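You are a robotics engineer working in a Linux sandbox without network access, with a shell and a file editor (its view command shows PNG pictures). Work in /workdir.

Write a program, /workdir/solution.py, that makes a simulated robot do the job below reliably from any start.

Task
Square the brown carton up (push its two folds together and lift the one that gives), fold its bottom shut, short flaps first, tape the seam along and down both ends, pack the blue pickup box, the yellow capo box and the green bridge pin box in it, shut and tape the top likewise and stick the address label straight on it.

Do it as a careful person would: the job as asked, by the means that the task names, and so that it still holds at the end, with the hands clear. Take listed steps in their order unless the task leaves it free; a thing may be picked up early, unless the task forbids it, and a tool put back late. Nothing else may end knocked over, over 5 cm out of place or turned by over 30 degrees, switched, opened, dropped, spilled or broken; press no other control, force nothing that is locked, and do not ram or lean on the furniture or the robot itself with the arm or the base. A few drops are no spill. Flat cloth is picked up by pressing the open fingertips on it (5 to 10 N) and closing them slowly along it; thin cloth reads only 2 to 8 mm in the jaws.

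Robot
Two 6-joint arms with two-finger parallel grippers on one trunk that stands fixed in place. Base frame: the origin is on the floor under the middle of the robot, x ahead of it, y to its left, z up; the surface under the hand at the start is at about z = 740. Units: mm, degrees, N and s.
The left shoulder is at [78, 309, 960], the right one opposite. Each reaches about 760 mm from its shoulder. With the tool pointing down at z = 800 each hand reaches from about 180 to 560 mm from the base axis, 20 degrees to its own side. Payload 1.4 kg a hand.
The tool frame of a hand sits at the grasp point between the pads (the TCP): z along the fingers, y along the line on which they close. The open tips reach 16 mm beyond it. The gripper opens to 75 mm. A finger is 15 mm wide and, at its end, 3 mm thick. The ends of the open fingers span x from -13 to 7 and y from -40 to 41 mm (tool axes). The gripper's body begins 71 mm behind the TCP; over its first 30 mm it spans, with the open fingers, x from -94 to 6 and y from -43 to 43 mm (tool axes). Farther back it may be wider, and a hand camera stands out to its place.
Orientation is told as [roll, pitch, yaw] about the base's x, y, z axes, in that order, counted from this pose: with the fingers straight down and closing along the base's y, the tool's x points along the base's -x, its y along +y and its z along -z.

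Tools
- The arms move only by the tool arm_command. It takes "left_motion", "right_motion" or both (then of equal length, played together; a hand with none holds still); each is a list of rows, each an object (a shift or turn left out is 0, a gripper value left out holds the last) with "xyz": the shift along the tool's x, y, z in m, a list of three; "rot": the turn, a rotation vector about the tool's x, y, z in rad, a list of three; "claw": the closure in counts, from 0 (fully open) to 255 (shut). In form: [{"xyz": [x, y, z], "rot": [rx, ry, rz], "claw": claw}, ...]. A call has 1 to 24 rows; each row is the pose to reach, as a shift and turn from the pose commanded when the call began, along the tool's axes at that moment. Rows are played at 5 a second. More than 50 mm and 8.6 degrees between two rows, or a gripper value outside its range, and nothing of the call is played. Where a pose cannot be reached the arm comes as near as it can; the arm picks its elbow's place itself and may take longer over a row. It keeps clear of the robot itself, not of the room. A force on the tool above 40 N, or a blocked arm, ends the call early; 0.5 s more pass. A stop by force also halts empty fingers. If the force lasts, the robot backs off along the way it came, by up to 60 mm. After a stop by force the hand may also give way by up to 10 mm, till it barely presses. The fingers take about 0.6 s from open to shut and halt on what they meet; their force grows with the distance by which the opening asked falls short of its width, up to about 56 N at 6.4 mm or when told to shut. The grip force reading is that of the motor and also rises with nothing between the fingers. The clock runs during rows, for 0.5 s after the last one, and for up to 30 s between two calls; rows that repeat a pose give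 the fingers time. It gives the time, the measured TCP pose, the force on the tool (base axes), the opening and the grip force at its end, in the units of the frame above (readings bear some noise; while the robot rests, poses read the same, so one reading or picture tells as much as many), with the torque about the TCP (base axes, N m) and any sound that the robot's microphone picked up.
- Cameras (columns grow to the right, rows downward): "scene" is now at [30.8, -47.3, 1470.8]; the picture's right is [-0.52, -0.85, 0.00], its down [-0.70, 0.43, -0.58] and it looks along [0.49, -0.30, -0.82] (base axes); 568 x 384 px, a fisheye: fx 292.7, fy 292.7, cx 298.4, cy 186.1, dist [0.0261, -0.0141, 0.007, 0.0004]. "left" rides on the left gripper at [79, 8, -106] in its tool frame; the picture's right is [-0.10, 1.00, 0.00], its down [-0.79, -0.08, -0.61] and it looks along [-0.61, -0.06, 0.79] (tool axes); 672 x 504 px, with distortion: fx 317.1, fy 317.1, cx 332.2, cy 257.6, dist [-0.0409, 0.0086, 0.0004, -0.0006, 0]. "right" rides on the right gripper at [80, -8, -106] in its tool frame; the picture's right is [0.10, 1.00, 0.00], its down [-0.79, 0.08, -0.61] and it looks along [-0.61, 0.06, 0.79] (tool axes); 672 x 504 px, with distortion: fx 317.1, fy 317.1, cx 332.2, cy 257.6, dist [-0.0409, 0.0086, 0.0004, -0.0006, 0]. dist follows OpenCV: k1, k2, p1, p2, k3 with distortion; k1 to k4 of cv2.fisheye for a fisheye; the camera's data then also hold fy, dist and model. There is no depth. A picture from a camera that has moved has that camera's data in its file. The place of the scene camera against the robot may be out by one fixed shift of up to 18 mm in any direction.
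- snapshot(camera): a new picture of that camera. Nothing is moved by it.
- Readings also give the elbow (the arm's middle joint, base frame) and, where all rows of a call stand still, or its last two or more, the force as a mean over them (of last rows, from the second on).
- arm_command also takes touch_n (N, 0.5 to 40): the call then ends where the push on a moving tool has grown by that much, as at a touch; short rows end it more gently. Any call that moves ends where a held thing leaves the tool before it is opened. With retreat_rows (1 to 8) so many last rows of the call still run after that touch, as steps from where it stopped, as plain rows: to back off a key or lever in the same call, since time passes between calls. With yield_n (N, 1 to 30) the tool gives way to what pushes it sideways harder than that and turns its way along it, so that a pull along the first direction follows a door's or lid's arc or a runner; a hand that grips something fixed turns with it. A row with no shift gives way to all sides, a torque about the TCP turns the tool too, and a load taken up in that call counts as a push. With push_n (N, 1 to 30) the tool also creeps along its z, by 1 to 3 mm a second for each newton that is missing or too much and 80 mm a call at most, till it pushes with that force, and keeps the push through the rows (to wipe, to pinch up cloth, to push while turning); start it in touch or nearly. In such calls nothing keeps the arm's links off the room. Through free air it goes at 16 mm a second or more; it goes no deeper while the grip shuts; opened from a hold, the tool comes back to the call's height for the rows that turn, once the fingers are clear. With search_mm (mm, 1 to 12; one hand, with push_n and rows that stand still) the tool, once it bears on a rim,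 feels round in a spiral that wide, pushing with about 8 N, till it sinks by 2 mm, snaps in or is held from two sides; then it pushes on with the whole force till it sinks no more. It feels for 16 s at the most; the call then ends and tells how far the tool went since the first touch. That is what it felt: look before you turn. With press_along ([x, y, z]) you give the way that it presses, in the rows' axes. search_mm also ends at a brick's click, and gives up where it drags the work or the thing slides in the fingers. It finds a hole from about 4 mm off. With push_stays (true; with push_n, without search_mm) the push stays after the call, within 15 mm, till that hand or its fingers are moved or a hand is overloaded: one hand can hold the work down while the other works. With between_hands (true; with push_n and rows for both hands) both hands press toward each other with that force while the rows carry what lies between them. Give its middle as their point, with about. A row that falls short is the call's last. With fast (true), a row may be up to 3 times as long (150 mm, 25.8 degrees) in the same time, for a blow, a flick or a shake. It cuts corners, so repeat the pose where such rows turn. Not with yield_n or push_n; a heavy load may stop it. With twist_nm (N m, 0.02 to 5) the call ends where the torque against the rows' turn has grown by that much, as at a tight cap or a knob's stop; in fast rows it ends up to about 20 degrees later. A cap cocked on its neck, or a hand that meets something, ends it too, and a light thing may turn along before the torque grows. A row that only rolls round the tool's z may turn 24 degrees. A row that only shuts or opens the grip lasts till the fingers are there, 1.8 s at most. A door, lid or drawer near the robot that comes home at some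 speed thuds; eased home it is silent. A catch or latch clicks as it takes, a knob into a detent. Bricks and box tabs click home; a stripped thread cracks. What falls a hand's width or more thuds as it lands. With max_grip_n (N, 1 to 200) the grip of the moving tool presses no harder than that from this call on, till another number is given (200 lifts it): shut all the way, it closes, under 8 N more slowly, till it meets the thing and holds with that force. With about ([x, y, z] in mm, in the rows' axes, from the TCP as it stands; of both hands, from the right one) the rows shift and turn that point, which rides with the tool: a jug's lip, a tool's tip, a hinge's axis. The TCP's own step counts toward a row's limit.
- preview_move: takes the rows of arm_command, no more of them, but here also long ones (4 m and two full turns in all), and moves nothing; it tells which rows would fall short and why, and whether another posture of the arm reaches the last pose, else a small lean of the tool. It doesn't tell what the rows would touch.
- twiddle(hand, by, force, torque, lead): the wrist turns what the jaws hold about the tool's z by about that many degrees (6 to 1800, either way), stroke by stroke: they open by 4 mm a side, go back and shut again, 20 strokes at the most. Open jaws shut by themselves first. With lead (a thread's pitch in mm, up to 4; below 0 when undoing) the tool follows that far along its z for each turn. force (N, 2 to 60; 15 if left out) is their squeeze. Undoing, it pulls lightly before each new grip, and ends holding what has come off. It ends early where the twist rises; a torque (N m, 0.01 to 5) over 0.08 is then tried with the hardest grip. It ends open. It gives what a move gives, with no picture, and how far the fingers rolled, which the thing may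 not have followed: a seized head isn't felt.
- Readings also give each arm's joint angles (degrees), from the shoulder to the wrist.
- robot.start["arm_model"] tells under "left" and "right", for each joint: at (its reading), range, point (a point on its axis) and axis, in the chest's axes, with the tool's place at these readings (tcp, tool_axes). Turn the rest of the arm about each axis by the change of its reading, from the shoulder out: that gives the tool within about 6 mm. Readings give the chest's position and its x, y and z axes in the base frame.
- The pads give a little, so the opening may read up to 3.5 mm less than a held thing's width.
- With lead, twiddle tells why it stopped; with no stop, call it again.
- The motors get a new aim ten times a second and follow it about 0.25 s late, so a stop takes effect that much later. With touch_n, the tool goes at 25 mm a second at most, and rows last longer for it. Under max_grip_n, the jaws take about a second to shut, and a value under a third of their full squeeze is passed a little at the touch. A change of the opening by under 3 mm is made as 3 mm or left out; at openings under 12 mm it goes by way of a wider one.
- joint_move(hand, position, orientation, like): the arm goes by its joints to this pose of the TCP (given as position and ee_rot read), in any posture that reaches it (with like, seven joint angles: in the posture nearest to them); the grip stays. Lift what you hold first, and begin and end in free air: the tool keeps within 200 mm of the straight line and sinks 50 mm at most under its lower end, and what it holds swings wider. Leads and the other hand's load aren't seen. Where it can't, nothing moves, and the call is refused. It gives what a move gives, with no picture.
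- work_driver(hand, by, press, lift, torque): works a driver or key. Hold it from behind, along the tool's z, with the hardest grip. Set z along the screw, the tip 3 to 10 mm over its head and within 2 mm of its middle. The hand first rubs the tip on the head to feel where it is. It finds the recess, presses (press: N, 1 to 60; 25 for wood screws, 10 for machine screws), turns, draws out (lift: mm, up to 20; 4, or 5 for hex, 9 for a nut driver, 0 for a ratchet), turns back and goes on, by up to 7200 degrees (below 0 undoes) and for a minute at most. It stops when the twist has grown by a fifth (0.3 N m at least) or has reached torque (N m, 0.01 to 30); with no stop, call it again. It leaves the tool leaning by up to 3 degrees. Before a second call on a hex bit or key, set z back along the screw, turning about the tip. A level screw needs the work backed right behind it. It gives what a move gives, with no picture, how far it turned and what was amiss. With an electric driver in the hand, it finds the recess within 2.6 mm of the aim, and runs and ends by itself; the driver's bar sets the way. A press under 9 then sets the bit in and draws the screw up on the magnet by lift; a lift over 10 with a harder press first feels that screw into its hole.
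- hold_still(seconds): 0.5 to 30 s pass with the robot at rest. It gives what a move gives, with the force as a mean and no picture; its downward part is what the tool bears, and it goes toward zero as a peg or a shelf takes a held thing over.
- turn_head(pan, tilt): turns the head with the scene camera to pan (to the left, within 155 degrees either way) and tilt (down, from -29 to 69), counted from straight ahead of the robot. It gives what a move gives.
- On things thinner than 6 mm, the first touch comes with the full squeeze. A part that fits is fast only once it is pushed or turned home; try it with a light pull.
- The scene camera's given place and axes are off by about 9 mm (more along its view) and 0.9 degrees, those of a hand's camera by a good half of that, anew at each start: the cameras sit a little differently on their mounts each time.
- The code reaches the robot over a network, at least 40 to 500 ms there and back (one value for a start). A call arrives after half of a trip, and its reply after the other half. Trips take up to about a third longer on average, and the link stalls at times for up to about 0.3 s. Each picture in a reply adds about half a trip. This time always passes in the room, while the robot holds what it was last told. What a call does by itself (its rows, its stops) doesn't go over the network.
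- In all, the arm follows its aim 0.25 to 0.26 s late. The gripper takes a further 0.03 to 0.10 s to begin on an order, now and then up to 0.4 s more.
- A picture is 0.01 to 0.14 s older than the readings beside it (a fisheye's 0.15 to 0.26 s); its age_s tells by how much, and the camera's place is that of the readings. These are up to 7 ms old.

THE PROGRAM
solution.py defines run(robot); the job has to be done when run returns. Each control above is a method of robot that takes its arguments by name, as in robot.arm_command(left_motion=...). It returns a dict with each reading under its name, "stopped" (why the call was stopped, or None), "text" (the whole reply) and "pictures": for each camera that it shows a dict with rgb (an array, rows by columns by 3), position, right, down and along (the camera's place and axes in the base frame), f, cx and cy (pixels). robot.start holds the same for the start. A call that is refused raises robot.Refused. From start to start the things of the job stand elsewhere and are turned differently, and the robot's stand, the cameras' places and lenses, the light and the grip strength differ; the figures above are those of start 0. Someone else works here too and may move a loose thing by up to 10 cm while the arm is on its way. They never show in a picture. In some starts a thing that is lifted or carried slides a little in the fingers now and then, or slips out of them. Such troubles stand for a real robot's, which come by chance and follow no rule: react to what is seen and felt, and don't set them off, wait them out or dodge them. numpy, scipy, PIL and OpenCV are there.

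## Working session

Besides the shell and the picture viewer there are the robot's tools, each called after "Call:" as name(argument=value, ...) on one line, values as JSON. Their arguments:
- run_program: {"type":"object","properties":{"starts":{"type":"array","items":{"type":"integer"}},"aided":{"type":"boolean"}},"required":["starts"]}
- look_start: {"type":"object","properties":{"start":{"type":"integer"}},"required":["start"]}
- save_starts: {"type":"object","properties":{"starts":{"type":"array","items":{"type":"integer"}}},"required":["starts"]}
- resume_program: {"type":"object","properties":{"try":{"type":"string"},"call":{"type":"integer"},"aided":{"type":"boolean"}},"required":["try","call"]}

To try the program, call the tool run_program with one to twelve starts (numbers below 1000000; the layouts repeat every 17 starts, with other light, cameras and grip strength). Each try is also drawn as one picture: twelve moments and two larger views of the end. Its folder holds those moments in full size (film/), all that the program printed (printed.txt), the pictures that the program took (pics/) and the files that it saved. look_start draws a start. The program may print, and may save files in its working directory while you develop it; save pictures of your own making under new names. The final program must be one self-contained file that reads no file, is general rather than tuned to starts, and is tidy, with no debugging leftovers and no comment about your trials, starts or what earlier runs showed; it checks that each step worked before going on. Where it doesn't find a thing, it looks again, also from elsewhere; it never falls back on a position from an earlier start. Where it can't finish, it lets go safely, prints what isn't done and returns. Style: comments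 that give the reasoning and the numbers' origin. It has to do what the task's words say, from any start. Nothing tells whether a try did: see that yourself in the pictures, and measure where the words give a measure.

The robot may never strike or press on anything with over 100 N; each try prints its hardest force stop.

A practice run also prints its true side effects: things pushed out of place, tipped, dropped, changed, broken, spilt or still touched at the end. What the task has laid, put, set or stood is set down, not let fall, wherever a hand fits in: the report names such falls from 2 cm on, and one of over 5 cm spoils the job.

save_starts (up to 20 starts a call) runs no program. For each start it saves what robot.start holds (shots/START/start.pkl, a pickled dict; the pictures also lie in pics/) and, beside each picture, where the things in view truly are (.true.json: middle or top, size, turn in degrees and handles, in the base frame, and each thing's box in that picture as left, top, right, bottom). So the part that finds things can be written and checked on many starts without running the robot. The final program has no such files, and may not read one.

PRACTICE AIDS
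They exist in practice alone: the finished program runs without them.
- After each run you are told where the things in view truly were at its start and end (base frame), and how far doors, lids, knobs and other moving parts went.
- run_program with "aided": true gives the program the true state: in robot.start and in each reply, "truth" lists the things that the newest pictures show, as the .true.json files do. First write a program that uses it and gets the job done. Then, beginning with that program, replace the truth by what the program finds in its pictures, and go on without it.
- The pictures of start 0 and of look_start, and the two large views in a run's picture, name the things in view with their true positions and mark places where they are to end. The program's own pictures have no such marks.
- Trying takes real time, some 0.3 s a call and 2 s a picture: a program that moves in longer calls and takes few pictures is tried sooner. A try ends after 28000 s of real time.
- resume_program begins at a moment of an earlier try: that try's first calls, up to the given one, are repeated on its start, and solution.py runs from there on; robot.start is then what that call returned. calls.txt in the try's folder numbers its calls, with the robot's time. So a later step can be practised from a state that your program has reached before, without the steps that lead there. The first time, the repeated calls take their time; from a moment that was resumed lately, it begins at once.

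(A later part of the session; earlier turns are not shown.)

View /workdir/tmp/scenes0.png

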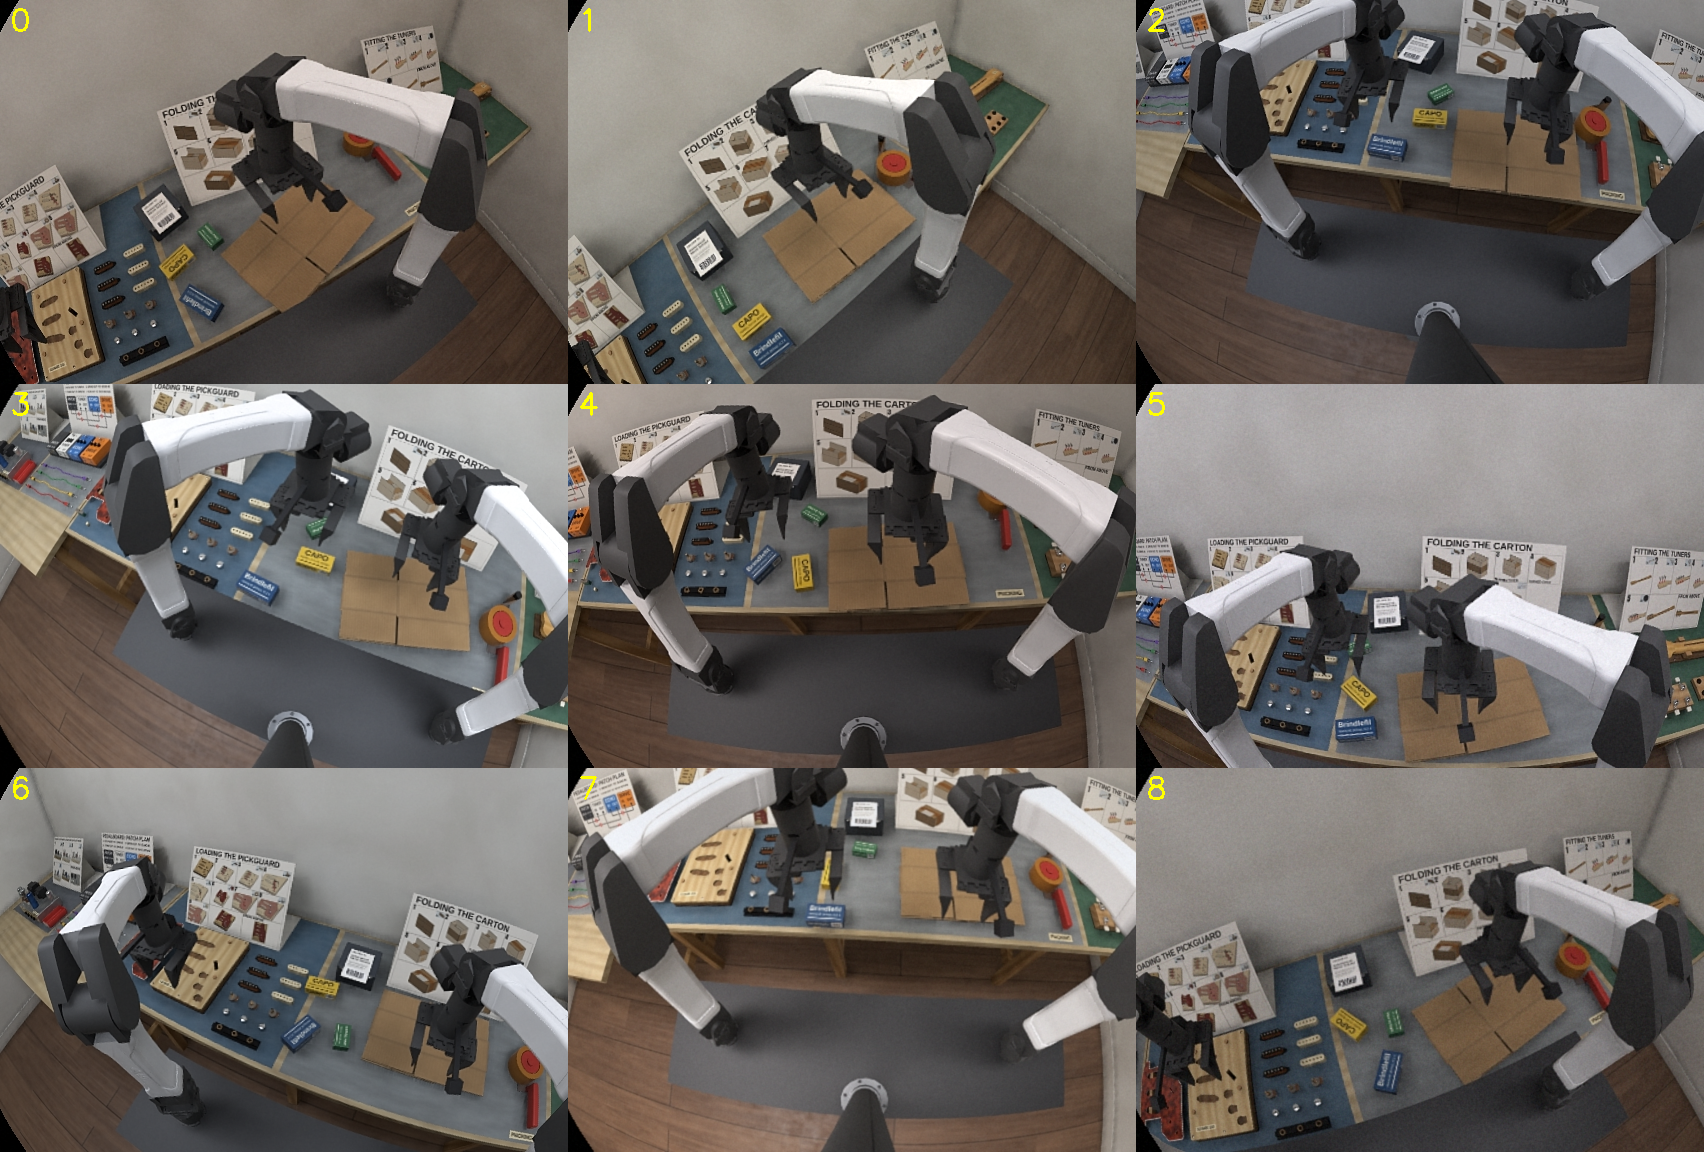

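View /workdir/tmp/scenes1.png

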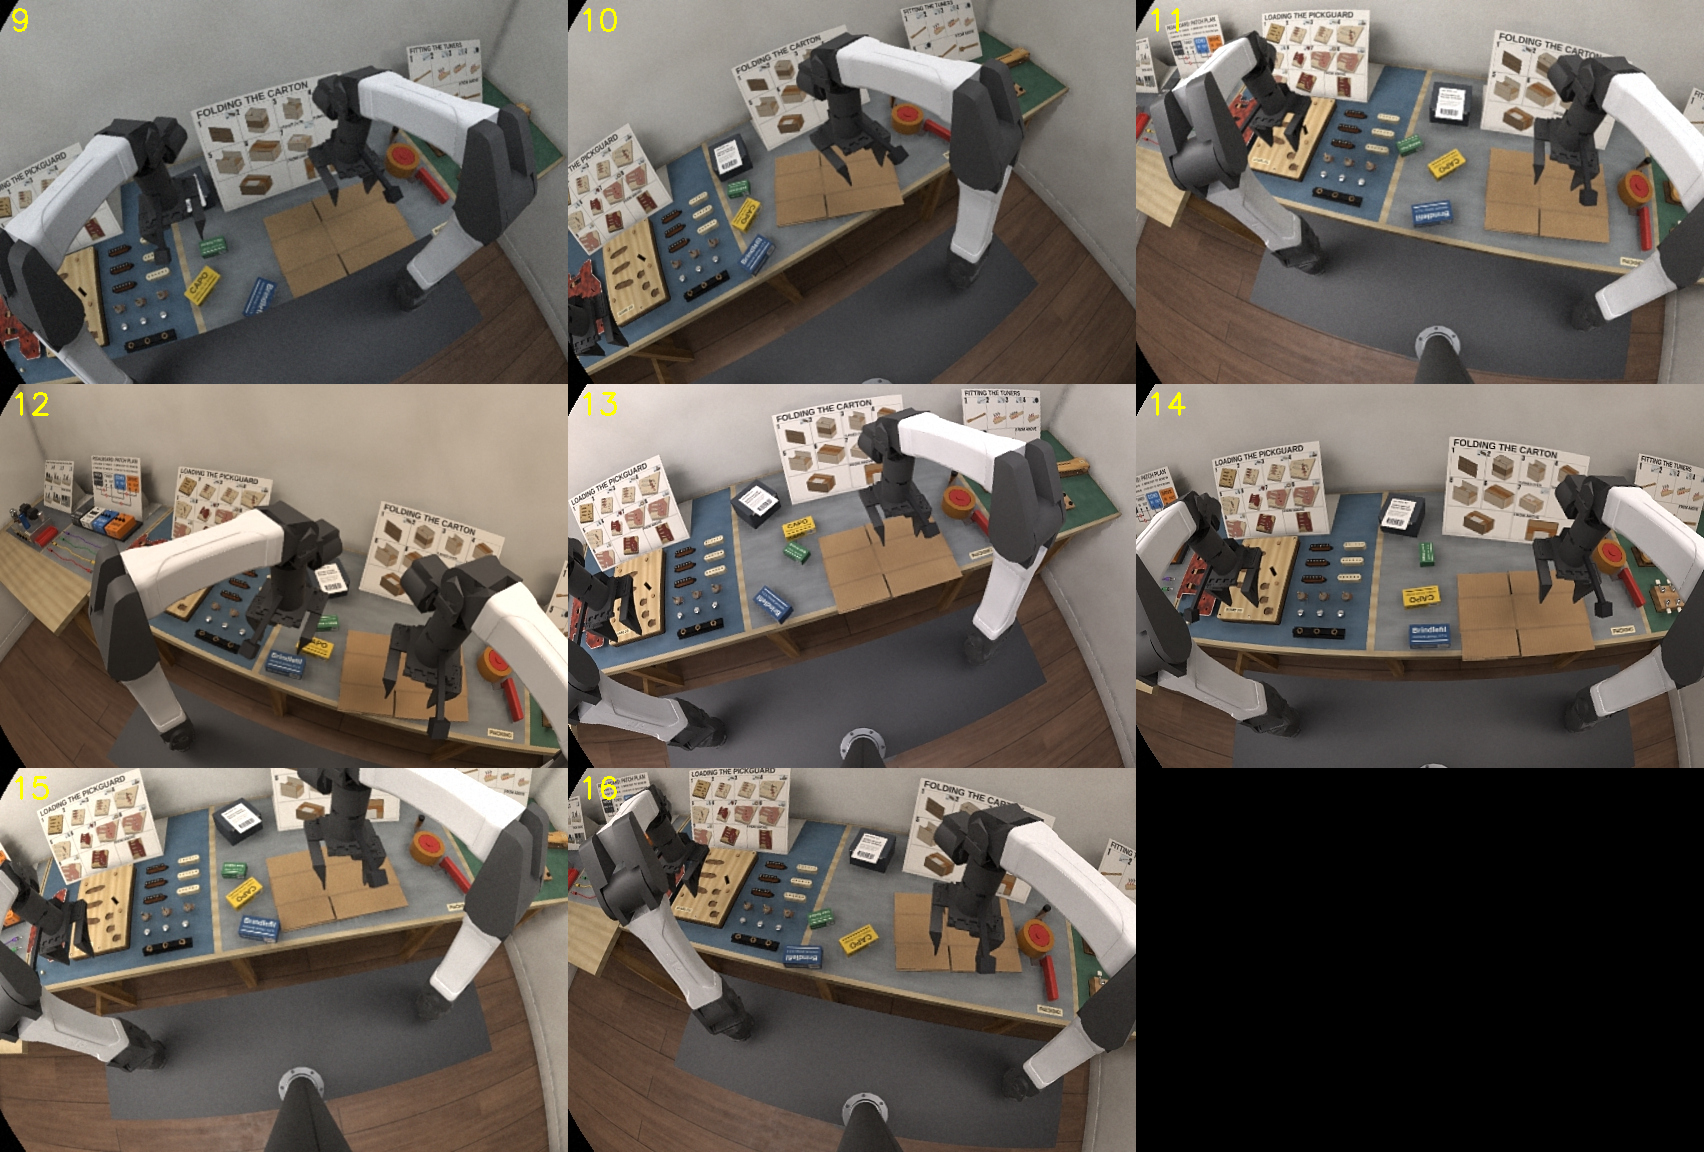

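View /workdir/tmp/s0big.png

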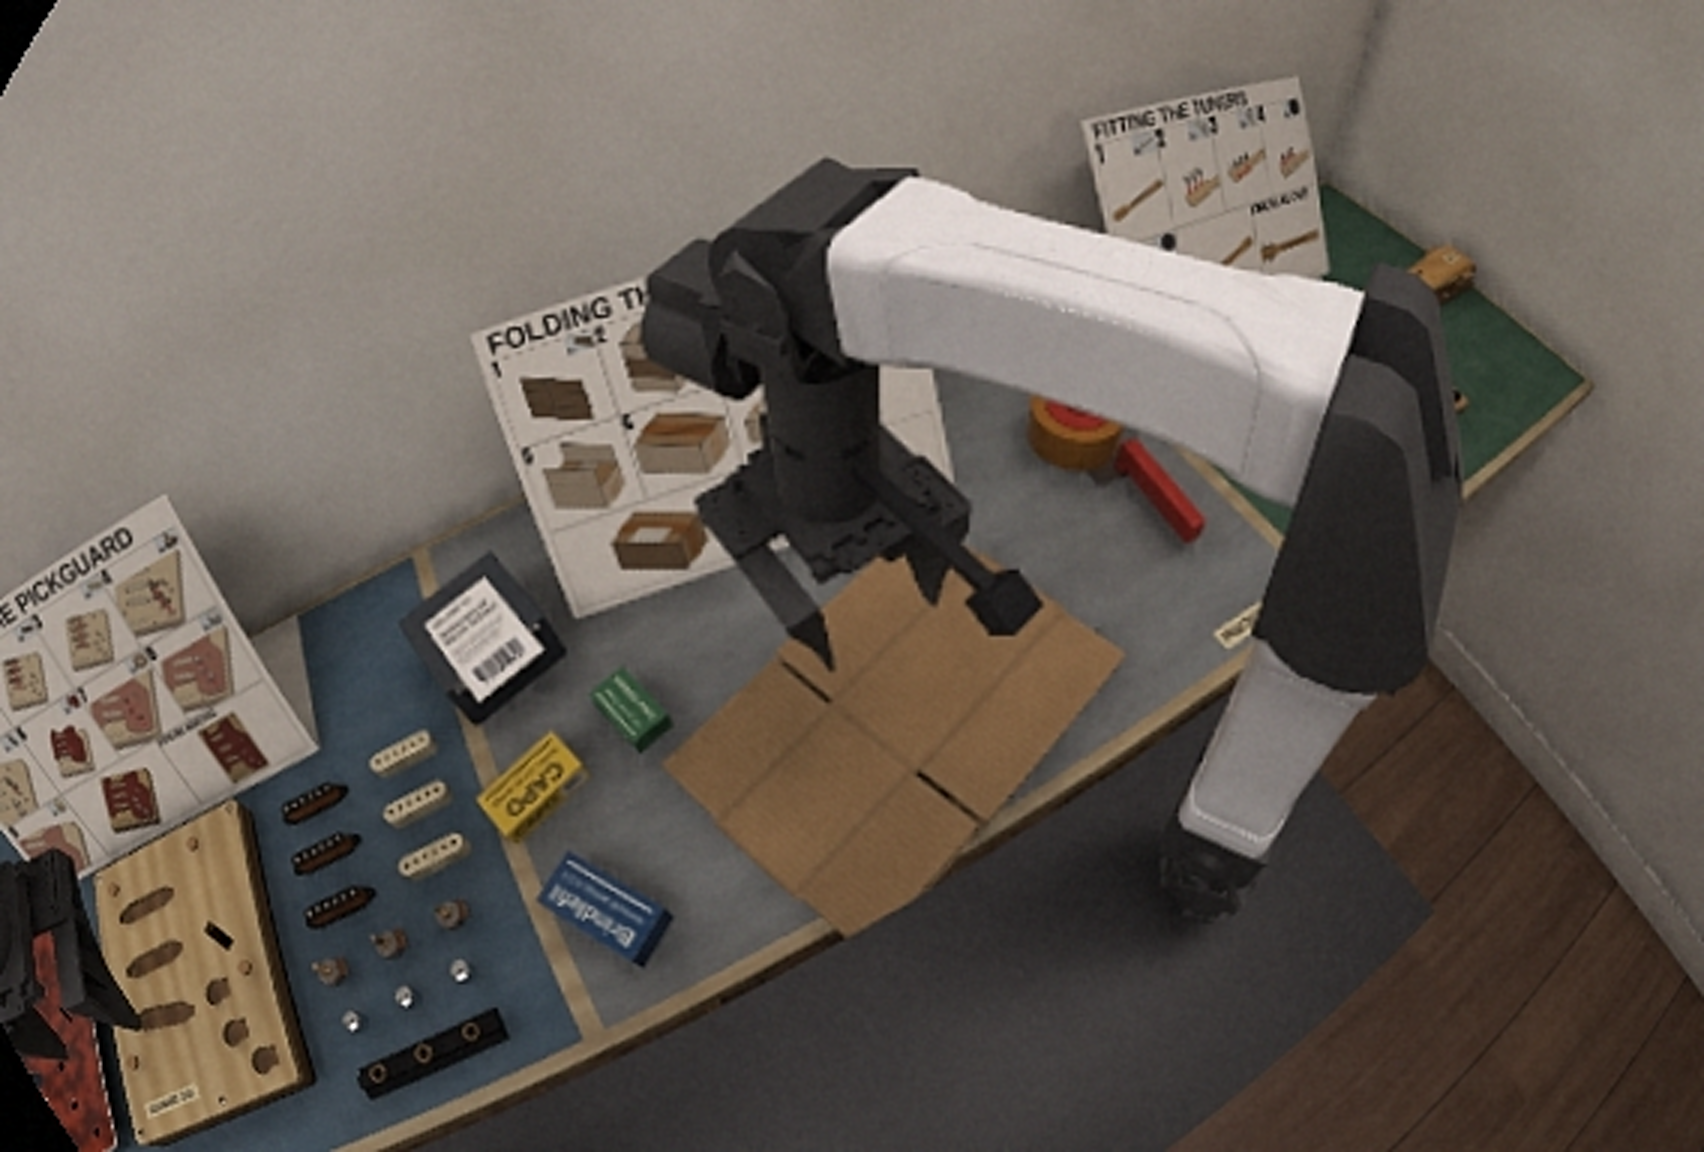

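```bash
cd /workdir; mkdir -p dev; cat > dev/lib0.py <<'E'
import numpy as np, cv2, pickle, os, time
from scipy.spatial.transform import Rotation as Rot
R0=np.diag([-1.,1.,-1.])
def rpy(r,p,y): return Rot.from_euler('xyz',[r,p,y],degrees=True).as_matrix()@R0
def to_rpy(R): return Rot.from_matrix(R@R0).as_euler('xyz',degrees=True)
class Bot:
    def __init__(s,robot):
        s.r=robot; s.last=robot.start; s.cmd={}
        for h in('left','right'): s.cmd[h]=s.pose(h)
    def pose(s,h): return np.array(s.last[h+'_position'],float),rpy(*s.last[h+'_ee_rot'])
    def move(s,left=None,right=None,step=40,turn=7.5,claw={},**kw):
        tg={h:t for h,t in(('left',left),('right',right)) if t is not None}
        n=1
        for h,(p,R) in tg.items():
            p0,Ra=s.cmd[h]
            n=max(n,int(np.ceil(np.linalg.norm(np.array(p)-p0)/step)),int(np.ceil(np.degrees(Rot.from_matrix(Ra.T@R).magnitude())/turn)))
        path={}
        for h,(p,R) in tg.items():
            p0,Ra=s.cmd[h]; rv=Rot.from_matrix(Ra.T@R).as_rotvec()
            path[h]=[(p0+(np.array(p)-p0)*(i+1)/n,Ra@Rot.from_rotvec(rv*(i+1)/n).as_matrix()) for i in range(n)]
        for a in range(0,n,24):
            args={}
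            for h in tg:
                p0,Ra=s.cmd[h]; rows=[]
                for p,R in path[h][a:a+24]:
                    row={'xyz':(Ra.T@(p-p0)/1000).tolist(),'rot':Rot.from_matrix(Ra.T@R).as_rotvec().tolist()}
                    if h in claw: row['claw']=claw[h]
                    rows.append(row)
                args[h+'_motion']=rows; s.cmd[h]=path[h][a:a+24][-1]
            s.last=s.r.arm_command(**args,**kw)
            if s.last['stopped']: print('STOP',s.last['stopped']); break
        for h in tg:
            p,R=s.pose(h); print(h,'cmd',s.cmd[h][0].round(1),to_rpy(s.cmd[h][1]).round(1),'got',p,s.last[h+'_ee_rot'],'F',s.last[h+'_contact_force'],'q',s.last[h+'_joint angles'])
        return s.last
E
cat dev/lib0.py > solution.py; cat >> solution.py <<'E'
def run(robot):
    print(os.getcwd(), os.listdir('.'))
    print([a for a in dir(robot) if not a.startswith('_')])
    b=Bot(robot)
    print(robot.start.get('truth'))
    t=time.time()
    r=b.move(right=([300,-150,950],rpy(0,-20,0)))
    print(time.time()-t, r.keys(), r['pictures'].keys()); print(r['text'])
    t=time.time()
    r=robot.snapshot(camera='right'); print(time.time()-t,r['text'])
    r=robot.preview_move(right_motion=[{'xyz':[0,0,0.01]},{'xyz':[-0.9,0,0.01]}]); print(r)
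    r=b.move(right=([400,-110,900],rpy(0,-20,0)))
    r=robot.snapshot(camera='right')
    r=b.move(right=([400,-440,900],rpy(0,10,0)))
    r=robot.snapshot(camera='right'); print([t for t in r['truth']])
    r=b.move(left=([480,100,900],rpy(0,10,0)))
    r=robot.snapshot(camera='left')
    r=robot.turn_head(pan=0,tilt=55); print(r['text'],r['pictures'].keys())
    r=robot.hold_still(seconds=1); print(r['text'])
E
```

```text
(no output)
```

Call:
run_program(starts=[0], aided=true)

```text
start 0: the program ran to its end; ended at 11 s after 11 calls; force stops 0; side effects: none; picture: runs/002_start0/film.png
truly, at the start (base frame, mm): brown carton middle [316.0, -141.0, 742.0], turned -73.0 degrees; blue pickup box middle [301.0, 97.0, 758.0], turned 33.0 degrees; brown carton inside top [274.0, -154.0, 818.0], turned -73.0 degrees; yellow capo box middle [437.0, 114.0, 754.0], turned 108.0 degrees; green bridge pin box middle [465.0, 1.0, 753.0], turned -165.0 degrees; address label middle [571.0, 99.0, 815.0], turned -75.0 degrees; knurled brass nut middle [256.0, 350.0, 756.0], turned -90.0 degrees; chrome dome knob middle [310.0, 360.0, 749.0], turned -90.0 degrees; brown carton left wall middle [306.0, -107.0, 748.0], turned to 2.0 degrees (shut 90.0, open 0.0); brown carton left bottom flap middle [225.0, -132.0, 748.0], turned to 0.0 degrees (shut 90.0, open 0.0); brown carton front bottom flap middle [232.0, -167.0, 742.0], turned to 0.0 degrees (shut 90.0, open 0.0); new potentiometer middle [363.0, 367.0, 758.0], turned -90.0 degrees; knurled brass nut middle [256.0, 300.0, 756.0], turned -90.0 degrees; chrome dome knob middle [310.0, 300.0, 749.0], turned -90.0 degrees; brown carton back wall middle [361.0, -284.0, 751.0], turned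 to 178.0 degrees (shut 90.0, open 0.0); brown carton left top flap middle [387.0, -82.0, 748.0], turned to 0.0 degrees (shut 90.0, open 0.0)
truly, at the end (base frame, mm): brown carton middle [316.0, -141.0, 742.0], turned -73.0 degrees; blue pickup box middle [301.0, 97.0, 758.0], turned 33.0 degrees; brown carton inside top [274.0, -154.0, 818.0], turned -73.0 degrees; yellow capo box middle [437.0, 114.0, 754.0], turned 108.0 degrees; green bridge pin box middle [465.0, 1.0, 753.0], turned -165.0 degrees; address label middle [571.0, 99.0, 815.0], turned -75.0 degrees; cream coil cover middle [422.0, 230.0, 749.0], turned -90.0 degrees; cream coil cover middle [480.0, 230.0, 749.0], turned -90.0 degrees; new potentiometer middle [363.0, 231.0, 758.0], turned -90.0 degrees; brown carton right wall middle [372.0, -318.0, 744.0], turned to 2.0 degrees (shut 90.0, open 0.0); cream coil cover middle [538.0, 230.0, 749.0], turned -90.0 degrees; red tape gun middle [489.0, -566.0, 769.0], turned -5.0 degrees; brown carton right bottom flap middle [290.0, -343.0, 744.0], turned to -0.0 degrees (shut 90.0, open 0.0); brown carton back wall middle [361.0, -284.0, 751.0], turned to 178.0 degrees (shut 90.0, open 0.0); brown carton right top flap middle [453.0, -292.0, 744.0], turned to -0.0 degrees (shut 90.0, open 0.0); chrome dome knob middle [310.0, 240.0, 749.0], turned -90.0 degrees
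truly, parts that move: brown carton left wall turns from 90 (shut) to 0 (open) degrees: 2 at the start, 2 to 2 on the way, 2 at the end; brown carton left bottom flap turns from 90 (shut) to 0 (open) degrees: 0 at the start, 0 to 0 on the way, 0 at the end; brown carton front bottom flap turns from 90 (shut) to 0 (open) degrees: 0 at the start, 0 to 0 on the way, 0 at the end; brown carton back wall turns from 90 (shut) to 0 (open) degrees: 178 at the start, 178 to 178 on the way, 178 at the end; brown carton left top flap turns from 90 (shut) to 0 (open) degrees: 0 at the start, 0 to 0 on the way, 0 at the end; brown carton front top flap turns from 90 (shut) to 0 (open) degrees: 0 at the start, 0 to 0 on the way, 0 at the end; brown carton back bottom flap turns from 90 (shut) to 0 (open) degrees: 0 at the start, 0 to 0 on the way, 0 at the end; brown carton back top flap turns from 90 (shut) to 0 (open) degrees: 0 at the start, 0 to 0 on the way, 0 at the end
en': [90.0, 0.0]}, {'name': 'brown carton back top flap', 'centre': [446.0, -257.0, 751.0], 'handles': [[474.0, -248.0, 751.0]], 'moves': 'turns', 'axis': [-0.3, 0.95, 0.0], 'pivot': [409.0, -269.0, 751.0], 'now': 0.0, 'shut_open': [90.0, 0.0]}, {'name': 'knurled brass nut', 'centre': [256.0, 350.0, 756.0], 'size': [15.0, 15.0, 5.0], 'yaw': -90.0, 'tilt': 0, 'foot_top_z': [754.0, 759.0]}, {'name': 'chrome dome knob', 'centre': [310.0, 360.0, 749.0], 'size': [19.0, 19.0, 19.0], 'yaw': -90.0, 'tilt': 0, 'foot_top_z': [740.0, 759.0]}, {'name': 'new potentiometer', 'centre': [363.0, 367.0, 758.0], 'size': [30.0, 24.0, 36.0], 'yaw': -90.0, 'tilt': 0, 'foot_top_z': [740.0, 776.0]}, {'name': 'knurled brass nut', 'centre': [256.0, 300.0, 756.0], 'size': [15.0, 15.0, 5.0], 'yaw': -90.0, 'tilt': 0, 'foot_top_z': [754.0, 759.0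]}]
left cmd [480. 100. 900.] [ 0. 10.  0.] got [435.5 172.1 924.3] [0.4, 6.8, 0.0] F [-3.8, 2.1, -1.3] q [16.3, 47.5, 0.0, 51.8, 87.3, 88.4, 16.3]
clock: 9.4
left_position: [435.8, 172.0, 924.0]
left_ee_rot: [0.4, 6.8, 0.0]
left_contact_force: [-1.6, 1.4, -0.6]
left_wrist_torque: [0.0, -0.02, -0.02]
left_grip_width: 75.0
left_grip_force: 0.1
left_joint angles: [16.4, 47.5, 0.0, 51.8, 87.2, 88.4, 16.3]
left_elbow: [266.0, 240.0, 1138.0]
right_position: [400.8, -439.2, 905.0]
right_ee_rot: [0.0, 9.4, -0.2]
right_contact_force: [-2.4, 0.0, 0.0]
right_wrist_torque: [0.02, -0.02, -0.04]
right_grip_width: 75.0
right_grip_force: 0.1
right_joint angles: [-18.7, 41.5, 0.0, 67.5, 80.0, 92.9, -18.3]
right_elbow: [244.9, -363.1, 1157.9]
chest position: [-0.1, 0.1, 959.8]
chest axes: [[1.0, 0.0, 0.0], [0.0, 1.0, 0.0], [0.0, 0.0, 1.0]]
head pan, tilt: [-0.1, 54.9] dict_keys([])
clock: 11.0
left_position: [435.8, 172.0, 924.0]
left_ee_rot: [0.4, 6.8, 0.0]
left_contact_force: [-2.0, 0.2, -1.0]
left_mean force: [-1.9, 0.57, -0.54]
left_wrist_torque: [0.0, -0.03, -0.03]
left_grip_width: 75.0
left_grip_force: 0.1
left_joint angles: [16.4, 47.5, 0.0, 51.8, 87.2, 88.4, 16.3]
left_elbow: [266.0, 239.1, 1138.0]
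right_position: [400.9, -439.3, 905.0]
right_ee_rot: [0.0, 9.4, -0.2]
right_contact_force: [-1.6, 1.2, -0.9]
right_mean force: [-2.15, 0.82, -0.07]
right_wrist_torque: [-0.01, -0.04, -0.02]
right_grip_width: 75.0
right_grip_force: 0.1
right_joint angles: [-18.8, 41.5, 0.0, 67.5, 80.0, 92.9, -18.3]
right_elbow: [244.9, -363.1, 1157.9]
chest position: [-0.1, 0.1, 959.8]
chest axes: [[1.0, 0.0, 0.0], [0.0, 1.0, 0.0], [0.0, 0.0, 1.0]]
head pan, tilt: [-0.1, 54.9]
```

```bash
cd /workdir; ls -R runs/002_start0 | head -50; cut -c1-400 runs/002_start0/printed.txt | grep -v "^left_\|^right_\|^chest" | head -50; cut -c1-300 runs/002_start0/calls.txt
```

```text
runs/002_start0:
calls.txt
film
film.png
pics
printed.txt
solution.py

runs/002_start0/film:
00_0s.png
01_0s.png
02_5s.png
03_5s.png
04_5s.png
05_5s.png
06_11s.png
07_11s.png
08_11s.png
09_11s.png
10_11s.png
11_11s.png

runs/002_start0/pics:
000_left.json
000_left.png
000_right.json
000_right.png
000_scene.json
000_scene.png
002_right.json
002_right.png
005_right.json
005_right.png
008_right.json
008_right.png
010_left.json
010_left.png
/workdir/runs/002_start0 ['.link', 'solution.py', 'printed.txt', 'pics']
['Refused', 'start']
[{'name': 'brown carton', 'centre': [316.0, -141.0, 742.0], 'size': [220.0, 101.0, 4.0], 'yaw': -73.0, 'tilt': 0, 'foot_top_z': [740.0, 743.0]}, {'name': 'blue pickup box', 'centre': [301.0, 97.0, 758.0], 'size': [100.0, 52.0, 36.0], 'yaw': 33.0, 'tilt': 0, 'foot_top_z': [740.0, 776.0]}, {'name': 'brown carton inside', 'top': [274.0, -154.0, 818.0], 'size': [208.0, 138.0], 'yaw': -73.0}, {'name': 
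right cmd [ 300. -150.  950.] [ -0. -20.  -0.] got [ 301.3 -149.2  950.4] [0.2, -19.3, 0.3] F [2.3, 1.2, 1.4] q [33.4, -4.0, 0.0, 114.7, 52.9, 100.2, 31.6]
0.3924589157104492 dict_keys(['stopped', 'text', 'clock', 'left_position', 'left_ee_rot', 'left_contact_force', 'left_wrist_torque', 'left_grip_width', 'left_grip_force', 'left_joint angles', 'left_elbow', 'right_position', 'right_ee_rot', 'right_contact_force', 'right_wrist_torque', 'right_grip_width', 'right_grip_force', 'right_joint angles', 'right_elbow', "right joints allow a turn about the t
clock: 1.3
right joints allow a turn about the tool's z of: [80.0, -160.0]
head pan, tilt: [-31.6, 54.7]
0.658947229385376 taken
{'stopped': None, 'text': 'right hand would fall short: row 2 (row 2: joint 4 at its end (1 is at the shoulder); short by 675.0 mm and 0.0 degrees; no clear posture reaches the last pose from here)', 'right hand would fall short': 'row 2 (row 2: joint 4 at its end (1 is at the shoulder); short by 675.0 mm and 0.0 degrees; no clear posture reaches the last pose from here)', 'truth': [{'name': 'brow
right cmd [ 400. -110.  900.] [ -0. -20.  -0.] got [ 395.2 -113.2  901.7] [-0.3, -20.0, 0.0] F [-1.7, -0.5, 0.4] q [30.4, 18.9, 0.0, 100.0, 43.8, 100.2, 28.9]
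right cmd [ 400. -440.  900.] [ 0. 10.  0.] got [ 400.5 -438.9  904.8] [0.1, 9.5, -0.1] F [-3.0, 1.7, -1.5] q [-18.7, 41.5, 0.0, 67.6, 80.0, 93.0, -18.3]
[{'name': 'blue pickup box', 'centre': [301.0, 97.0, 758.0], 'size': [100.0, 52.0, 36.0], 'yaw': 33.0, 'tilt': 0, 'foot_top_z': [740.0, 776.0]}, {'name': 'brown carton inside', 'top': [274.0, -154.0, 818.0], 'size': [208.0, 138.0], 'yaw': -73.0}, {'name': 'yellow capo box', 'centre': [437.0, 114.0, 754.0], 'size': [95.0, 48.0, 28.0], 'yaw': 108.0, 'tilt': 0, 'foot_top_z': [740.0, 768.0]}, {'name':
left cmd [480. 100. 900.] [ 0. 10.  0.] got [435.5 172.1 924.3] [0.4, 6.8, 0.0] F [-3.8, 2.1, -1.3] q [16.3, 47.5, 0.0, 51.8, 87.3, 88.4, 16.3]
clock: 9.4
head pan, tilt: [-0.1, 54.9] dict_keys([])
clock: 11.0
head pan, tilt: [-0.1, 54.9]
1 1.3 s arm_command
2 1.4 s snapshot
3 1.5 s preview_move
4 2.7 s arm_command
5 2.8 s snapshot
6 5.3 s arm_command
7 5.3 s snapshot
8 7.8 s arm_command
9 7.9 s snapshot
10 9.4 s turn_head
11 11.0 s hold_still
```

View /workdir/runs/002_start0/film.png

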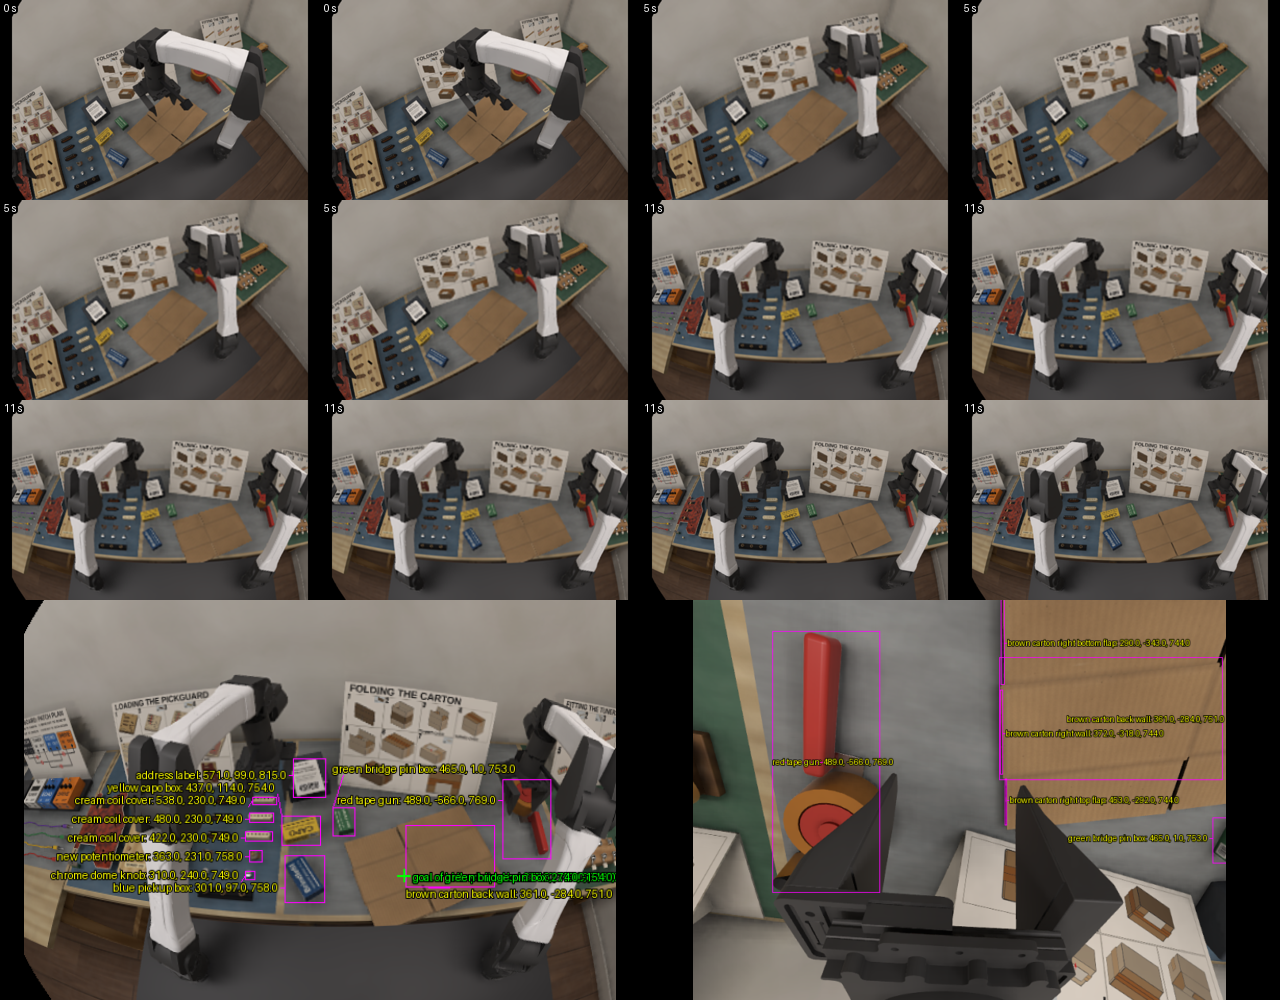

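```bash
cd /workdir; cat > dev/mont.py <<'E'
import sys,cv2,numpy as np,os
# mont.py out cols scale files... (suffix :r rotates by 180)
out,cols,sc=sys.argv[1],int(sys.argv[2]),float(sys.argv[3]); ims=[]
for f in sys.argv[4:]:
    rot=f.endswith(':r'); f=f[:-2] if rot else f
    im=cv2.imread(f)
    if rot: im=im[::-1,::-1].copy()
    im=cv2.resize(im,None,fx=sc,fy=sc,interpolation=cv2.INTER_CUBIC if sc>1 else cv2.INTER_AREA)
    cv2.putText(im,os.path.basename(f)[:-4],(4,16),0,.5,(0,255,255),1); ims.append(im)
H=max(i.shape[0] for i in ims); W=max(i.shape[1] for i in ims)
ims=[cv2.copyMakeBorder(i,0,H-i.shape[0],0,W-i.shape[1],0) for i in ims]
while len(ims)%cols: ims.append(np.zeros_like(ims[0]))
cv2.imwrite(out,np.vstack([np.hstack(ims[i:i+cols]) for i in range(0,len(ims),cols)]))
E
P=runs/002_start0/pics; python3 dev/mont.py tmp/m.png 2 1.2 $P/002_right.png:r $P/005_right.png:r $P/008_right.png:r $P/010_left.png:r
```

```text
(no output)
```

View /workdir/tmp/m.png

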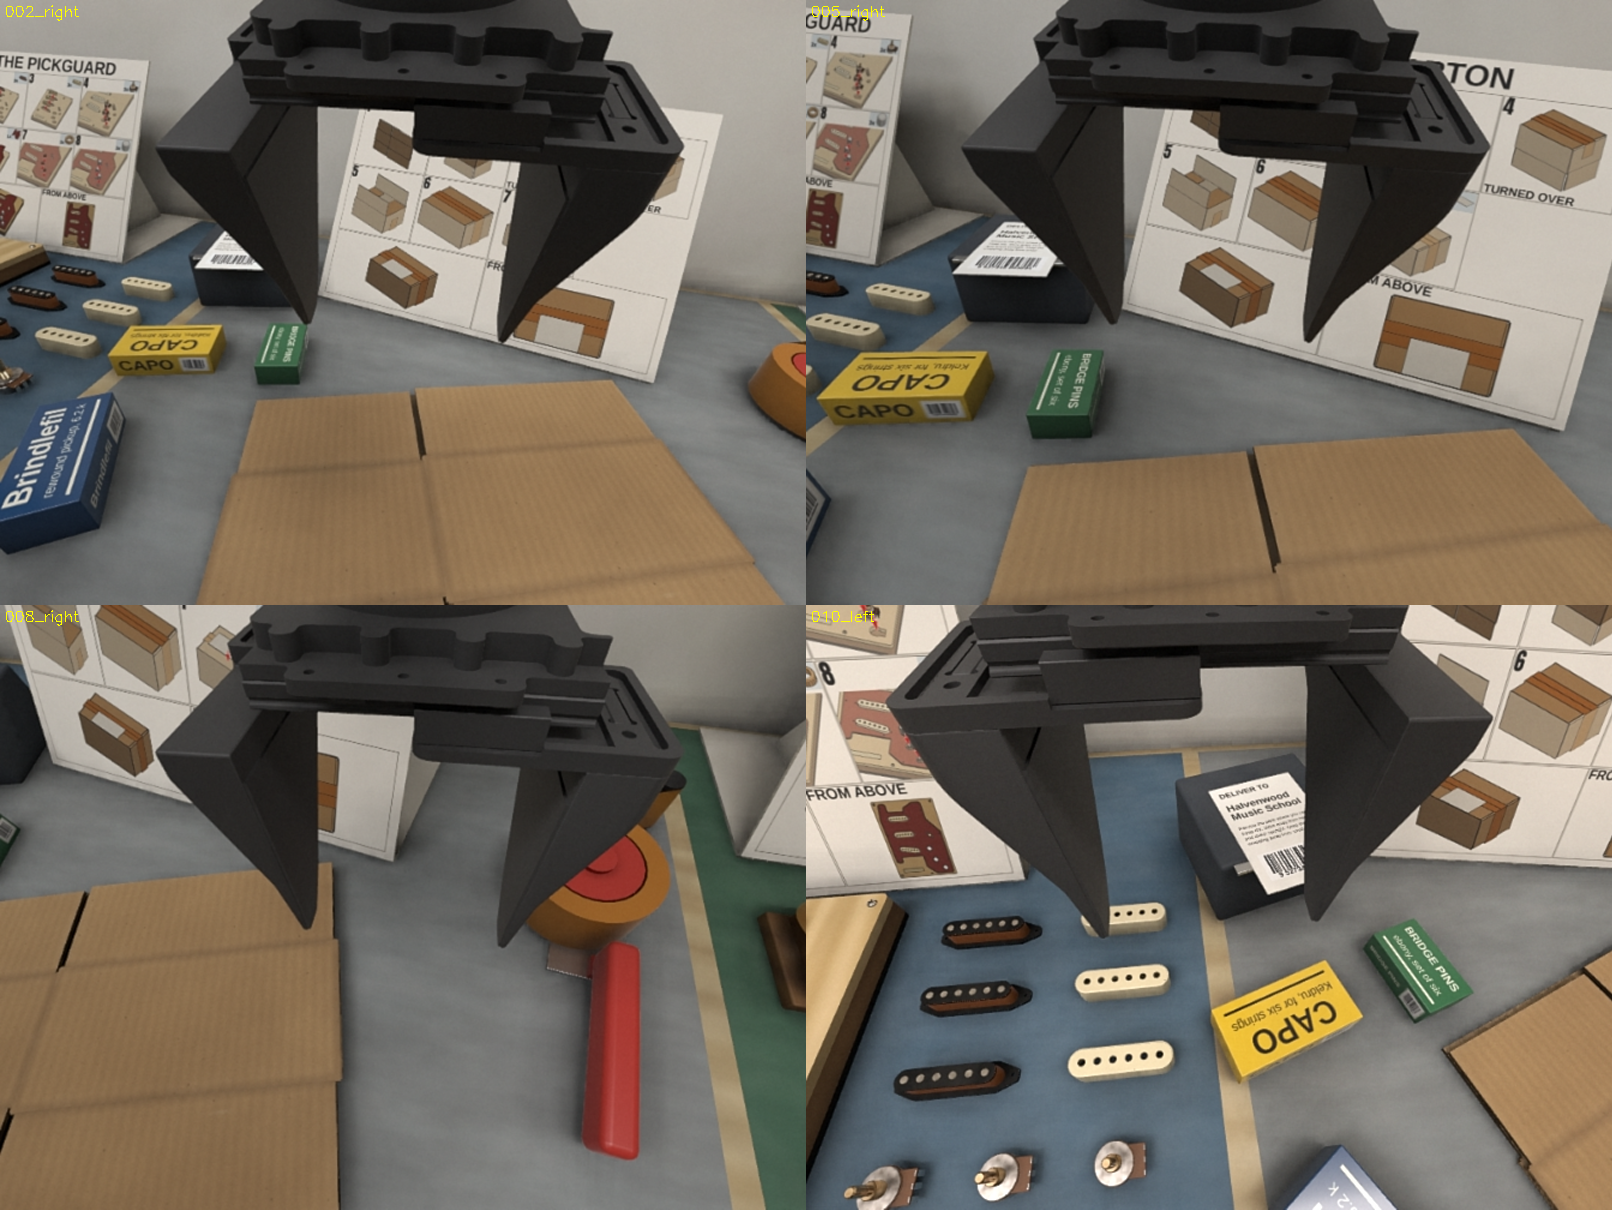

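```bash
cd /workdir; cat > dev/kin.py <<'E'
import numpy as np, pickle
from scipy.spatial.transform import Rotation as Rot
def rot(ax,deg): return Rot.from_rotvec(np.asarray(ax,float)/np.linalg.norm(ax)*np.radians(deg)).as_matrix()
def fk_all(m,q):
    R=np.eye(3); t=np.zeros(3); pts=[];axs=[]
    for i in range(7):
        p=R@np.array(m['point'][i])+t; a=R@np.array(m['axis'][i]); pts.append(p); axs.append(a)
        if i==2: continue
        Ri=rot(a,q[i]-m['at'][i]); R=Ri@R; t=Ri@(t-p)+p
    return pts,axs,R@np.array(m['tcp'])+t,R@np.array(m['tool_axes']).T
if __name__=='__main__':
  np.set_printoptions(precision=3,suppress=True)
  for s in(0,3,8):
    d=pickle.load(open(f'/workdir/shots/{s}/start.pkl','rb'))
    for h in('left','right'):
        m=d['arm_model'][h]
        pts,axs,p,R=fk_all(m,[0,0,0,90,0,90,0])
        print(s,h,m['range'])
        if s==0:
            for a,b in zip(pts,axs): print('  ',a,b)
        print('  tcp',p,R.T.round(3).tolist())
E
python3 dev/kin.py
```

```text
0 left [[-148.0, 173.0], [-88.0, 118.0], [0.0, 0.0], [2.0, 175.0], [-88.0, 88.0], [2.0, 178.0], [-118.0, 118.0]]
   [ 60.  300.  -40.9] [ 0.  0. -1.]
   [ 79.99  300.013   0.   ] [-0.  1.  0.]
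   [ 79.99  300.013  -0.   ] [0. 0. 0.]
   [ 79.987 299.996 263.973] [-0.  1.  0.]
   [324.973 300.003 324.028] [-0.  1.  0.]
   [398.967 299.986 363.514] [-0. -0.  1.]
   [434.277 300.057 324.03 ] [-1. -0. -0.]
  tcp [565.288 300.055 280.047] [[0.0, 0.0, -1.0], [-0.0, 1.0, 0.0], [1.0, 0.0, 0.0]]
0 right [[-148.0, 173.0], [-88.0, 118.0], [0.0, 0.0], [2.0, 175.0], [-88.0, 88.0], [2.0, 178.0], [-118.0, 118.0]]
   [  60.  -300.   -40.9] [0. 0. 1.]
   [  80.039 -299.974    0.   ] [-0.  1.  0.]
   [  80.039 -299.974    0.   ] [0. 0. 0.]
   [  80.002 -299.976  264.021] [-0.  1.  0.]
   [ 324.983 -299.996  324.004] [-0.  1.  0.]
   [ 399.008 -299.997  363.493] [-0. -0. -1.]
   [ 434.285 -299.985  324.013] [ 1. -0. -0.]
  tcp [ 565.304 -300.039  280.06 ] [[0.0, -0.0, -1.0], [0.0, 1.0, -0.0], [1.0, -0.0, -0.0]]
3 left [[-148.0, 173.0], [-88.0, 118.0], [0.0, 0.0], [2.0, 175.0], [-88.0, 88.0], [2.0, 178.0], [-118.0, 118.0]]
  tcp [565.38  299.993 279.998] [[-0.0, 0.0, -1.0], [-0.0, 1.0, 0.0], [1.0, 0.0, -0.0]]
3 right [[-148.0, 173.0], [-88.0, 118.0], [0.0, 0.0], [2.0, 175.0], [-88.0, 88.0], [2.0, 178.0], [-118.0, 118.0]]
  tcp [ 565.377 -300.067  279.988] [[0.0, -0.0, -1.0], [-0.0, 1.0, -0.0], [1.0, -0.0, -0.0]]
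8 left [[-148.0, 173.0], [-88.0, 118.0], [0.0, 0.0], [2.0, 175.0], [-88.0, 88.0], [2.0, 178.0], [-118.0, 118.0]]
  tcp [565.257 299.965 280.041] [[0.0, -0.0, -1.0], [-0.0, 1.0, 0.0], [1.0, 0.0, 0.0]]
8 right [[-148.0, 173.0], [-88.0, 118.0], [0.0, 0.0], [2.0, 175.0], [-88.0, 88.0], [2.0, 178.0], [-118.0, 118.0]]
  tcp [ 565.234 -299.983  280.037] [[0.0, -0.0, -1.0], [-0.0, 1.0, -0.0], [1.0, -0.0, 0.0]]
```

```bash
cd /workdir; cat >> dev/lib0.py <<'E'

def Rx(a): a=np.radians(a); c,s=np.cos(a),np.sin(a); return np.array([[1,0,0],[0,c,-s],[0,s,c]])
def Ry(a): a=np.radians(a); c,s=np.cos(a),np.sin(a); return np.array([[c,0,s],[0,1,0],[-s,0,c]])
def Rz(a): a=np.radians(a); c,s=np.cos(a),np.sin(a); return np.array([[c,-s,0],[s,c,0],[0,0,1]])
T0=np.array([[0,0,1.],[0,1,0],[-1,0,0]])
SG={'left':-1,'right':1}
LO=np.array([-148,-88,2,-88,2,-118.]); HI=np.array([173,118,175,88,178,118.])
L3=np.hypot(245,60); A3=np.degrees(np.arctan2(60,245))
def ik(h,p,R):
    sg=SG[h]; W=np.array(p,float)-166.3*R[:,2]-44*R[:,0]-[60,-300*sg,960]
    yaw=np.degrees(np.arctan2(W[1],W[0])); M=Rz(-yaw)@R@T0.T
    psi=np.degrees(np.arcsin(np.clip(M[1,0],-1,1))); phi=np.degrees(np.arctan2(-M[2,0],M[0,0]))
    N=Rz(-psi)@Ry(-phi)@M; roll=np.degrees(np.arctan2(N[2,1],N[1,1]))
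    r=np.hypot(W[0],W[1])-20-74*np.cos(np.radians(phi)); z=W[2]+74*np.sin(np.radians(phi))
    d=np.hypot(r,z); c=(264**2+d*d-L3**2)/(2*264*d)
    if abs(c)>1: return None
    q2=90-np.degrees(np.arctan2(z,r))-np.degrees(np.arccos(c))
    e=264*np.array([np.sin(np.radians(q2)),np.cos(np.radians(q2))])
    fa=-np.degrees(np.arctan2(z-e[1],r-e[0]))+A3
    return np.array([sg*yaw,q2,fa-q2+90,phi-fa,90-sg*psi,sg*roll])
def margin(h,p,R):
    q=ik(h,p,R)
    return -99 if q is None else min((q-LO).min(),(HI-q).min())
CAM={'left':np.array([79,8,-106.]),'right':np.array([80,-8,-106.])}
def look(h,target,dist,R,ang=20):
    d=R@np.array([-np.sin(np.radians(ang)),0,np.cos(np.radians(ang))])
    return np.array(target,float)-d*dist-R@CAM[h],R
E
python3 - <<'E'
import sys; sys.path.insert(0,'dev')
from lib0 import *
np.set_printoptions(precision=1,suppress=True)
print(ik('right',[400.8,-439.2,905],rpy(0,9.4,-.2)), '[-18.7, 41.5, 0.0, 67.5, 80.0, 92.9, -18.3]')
print(ik('right',[301.3,-149.2,950.4],rpy(0.2, -19.3, 0.3)),'[33.4, -4.0, 0.0, 114.7, 52.9, 100.2, 31.6]')
print(ik('left',[435.5,172.1,924.3],rpy(0.4, 6.8, 0.0)),'[16.3, 47.5, 0.0, 51.8, 87.3, 88.4, 16.3]')
for nm,h,t,d,R in [('card','right',[640,-200,850],300,rpy(0,-50,0)),('card','right',[640,-200,850],230,rpy(0,-50,0)),
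 ('gun','right',[520,-566,770],260,rpy(0,-10,0)),('gun','right',[520,-566,770],260,rpy(0,-30,-50)),('gun','right',[520,-566,770],260,rpy(-45,-20,0)),('gun','right',[520,-566,770],260,rpy(45,-20,0)),
 ('gun','right',[560,-566,770],230,rpy(0,-40,-80)),('gun','right',[560,-566,770],230,rpy(0,0,0)),
 ('lab','left',[540,99,815],240,rpy(0,-40,0)),('lab','left',[540,99,815],240,rpy(0,-50,-40)),('lab','left',[540,99,815],240,rpy(0,-10,0))]:
    p,R=look(h,t,d,R); print(nm,p,ik(h,p,R),margin(h,p,R))
E
```

```text
[-18.7  41.4  67.6  79.9  93.  -18.3] [-18.7, 41.5, 0.0, 67.5, 80.0, 92.9, -18.3]
[ 33.4  -4.  114.7  52.8 100.2  31.6] [33.4, -4.0, 0.0, 114.7, 52.9, 100.2, 31.6]
[16.4 47.5 51.9 87.2 88.5 16.3] [16.3, 47.5, 0.0, 51.8, 87.3, 88.4, 16.3]
card [ 490.7 -192.   945.8] [ 18.    7.9 115.9   7.7 103.7  11.8] 59.14240946208133
card [ 556.5 -192.   921.8] [ 15.2  22.6 102.8   5.7 101.6   9.9] 72.245130237673
gun [ 487.2 -558.   904.7] None -99
gun [ 476.7 -502.   885.3] [-23.4  28.8  92.   31.8 103.   23.5] 56.15352752982742
gun [ 480.1 -462.5  853.5] [ -6.1  35.8  98.4  20.3 132.6  -7.8] 45.354779875239956
gun [ 476.2 -658.2  864.2] None -99
gun [ 555.8 -495.9  855.2] [-14.4  51.3  62.5  47.1 125.8  59.4] 40.94357783396822
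gun [ 561.3 -558.   880.1] None -99
lab [460.8  91.  904.6] [ 32.5  19.8 104.3  20.6 110.2  26. ] 67.39258599819745
lab [463.2 153.  889.5] [ 14.3  11.5 125.5  -4.   70.6 -17.2] 49.49573202981529
lab [516.2  91.  932.2] None -99
```

```bash
cd /workdir; cat dev/lib0.py > solution.py; cat >> solution.py <<'E'
def run(robot):
    b=Bot(robot)
    for nm,h,t,d,R in [('card','right',[640,-200,880],330,rpy(0,-60,0)),('card','right',[640,-150,890],220,rpy(0,-60,0)),('card','right',[640,-260,890],220,rpy(0,-60,0)),
      ('gun','right',[520,-566,770],280,rpy(0,-25,-30)),('gun','right',[520,-566,770],260,rpy(-45,-20,0)),
      ('gun','right',[560,-566,770],230,rpy(0,-40,-80)),('gun','right',[490,-566,770],230,rpy(0,-45,-90)),('gun','right',[480,-566,770],220,rpy(0,-40,-20)),
      ('lab','left',[540,99,815],240,rpy(0,-40,0)),('lab','left',[540,99,815],220,rpy(0,-50,-50)),('lab','left',[540,99,815],200,rpy(0,-55,15))]:
        p,R=look(h,t,d,R,10); print(nm,margin(h,p,R))
        b.move(**{h:(p,R)}); r=robot.snapshot(camera=h)
        print([t for t in r['truth'] if 'gun' in t['name'] or 'tape' in t['name'] or 'label' in t['name']])
    # the hands look at each other
    b.move(left=([350,200,1000],rpy(0,-50,-90)))
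    for R in (rpy(0,0,0),rpy(0,0,90),rpy(0,-90,0),rpy(0,-90,90)):
        b.move(right=([350,-80,930],R)); r=robot.snapshot(camera='left')
E
```

```text
(no output)
```

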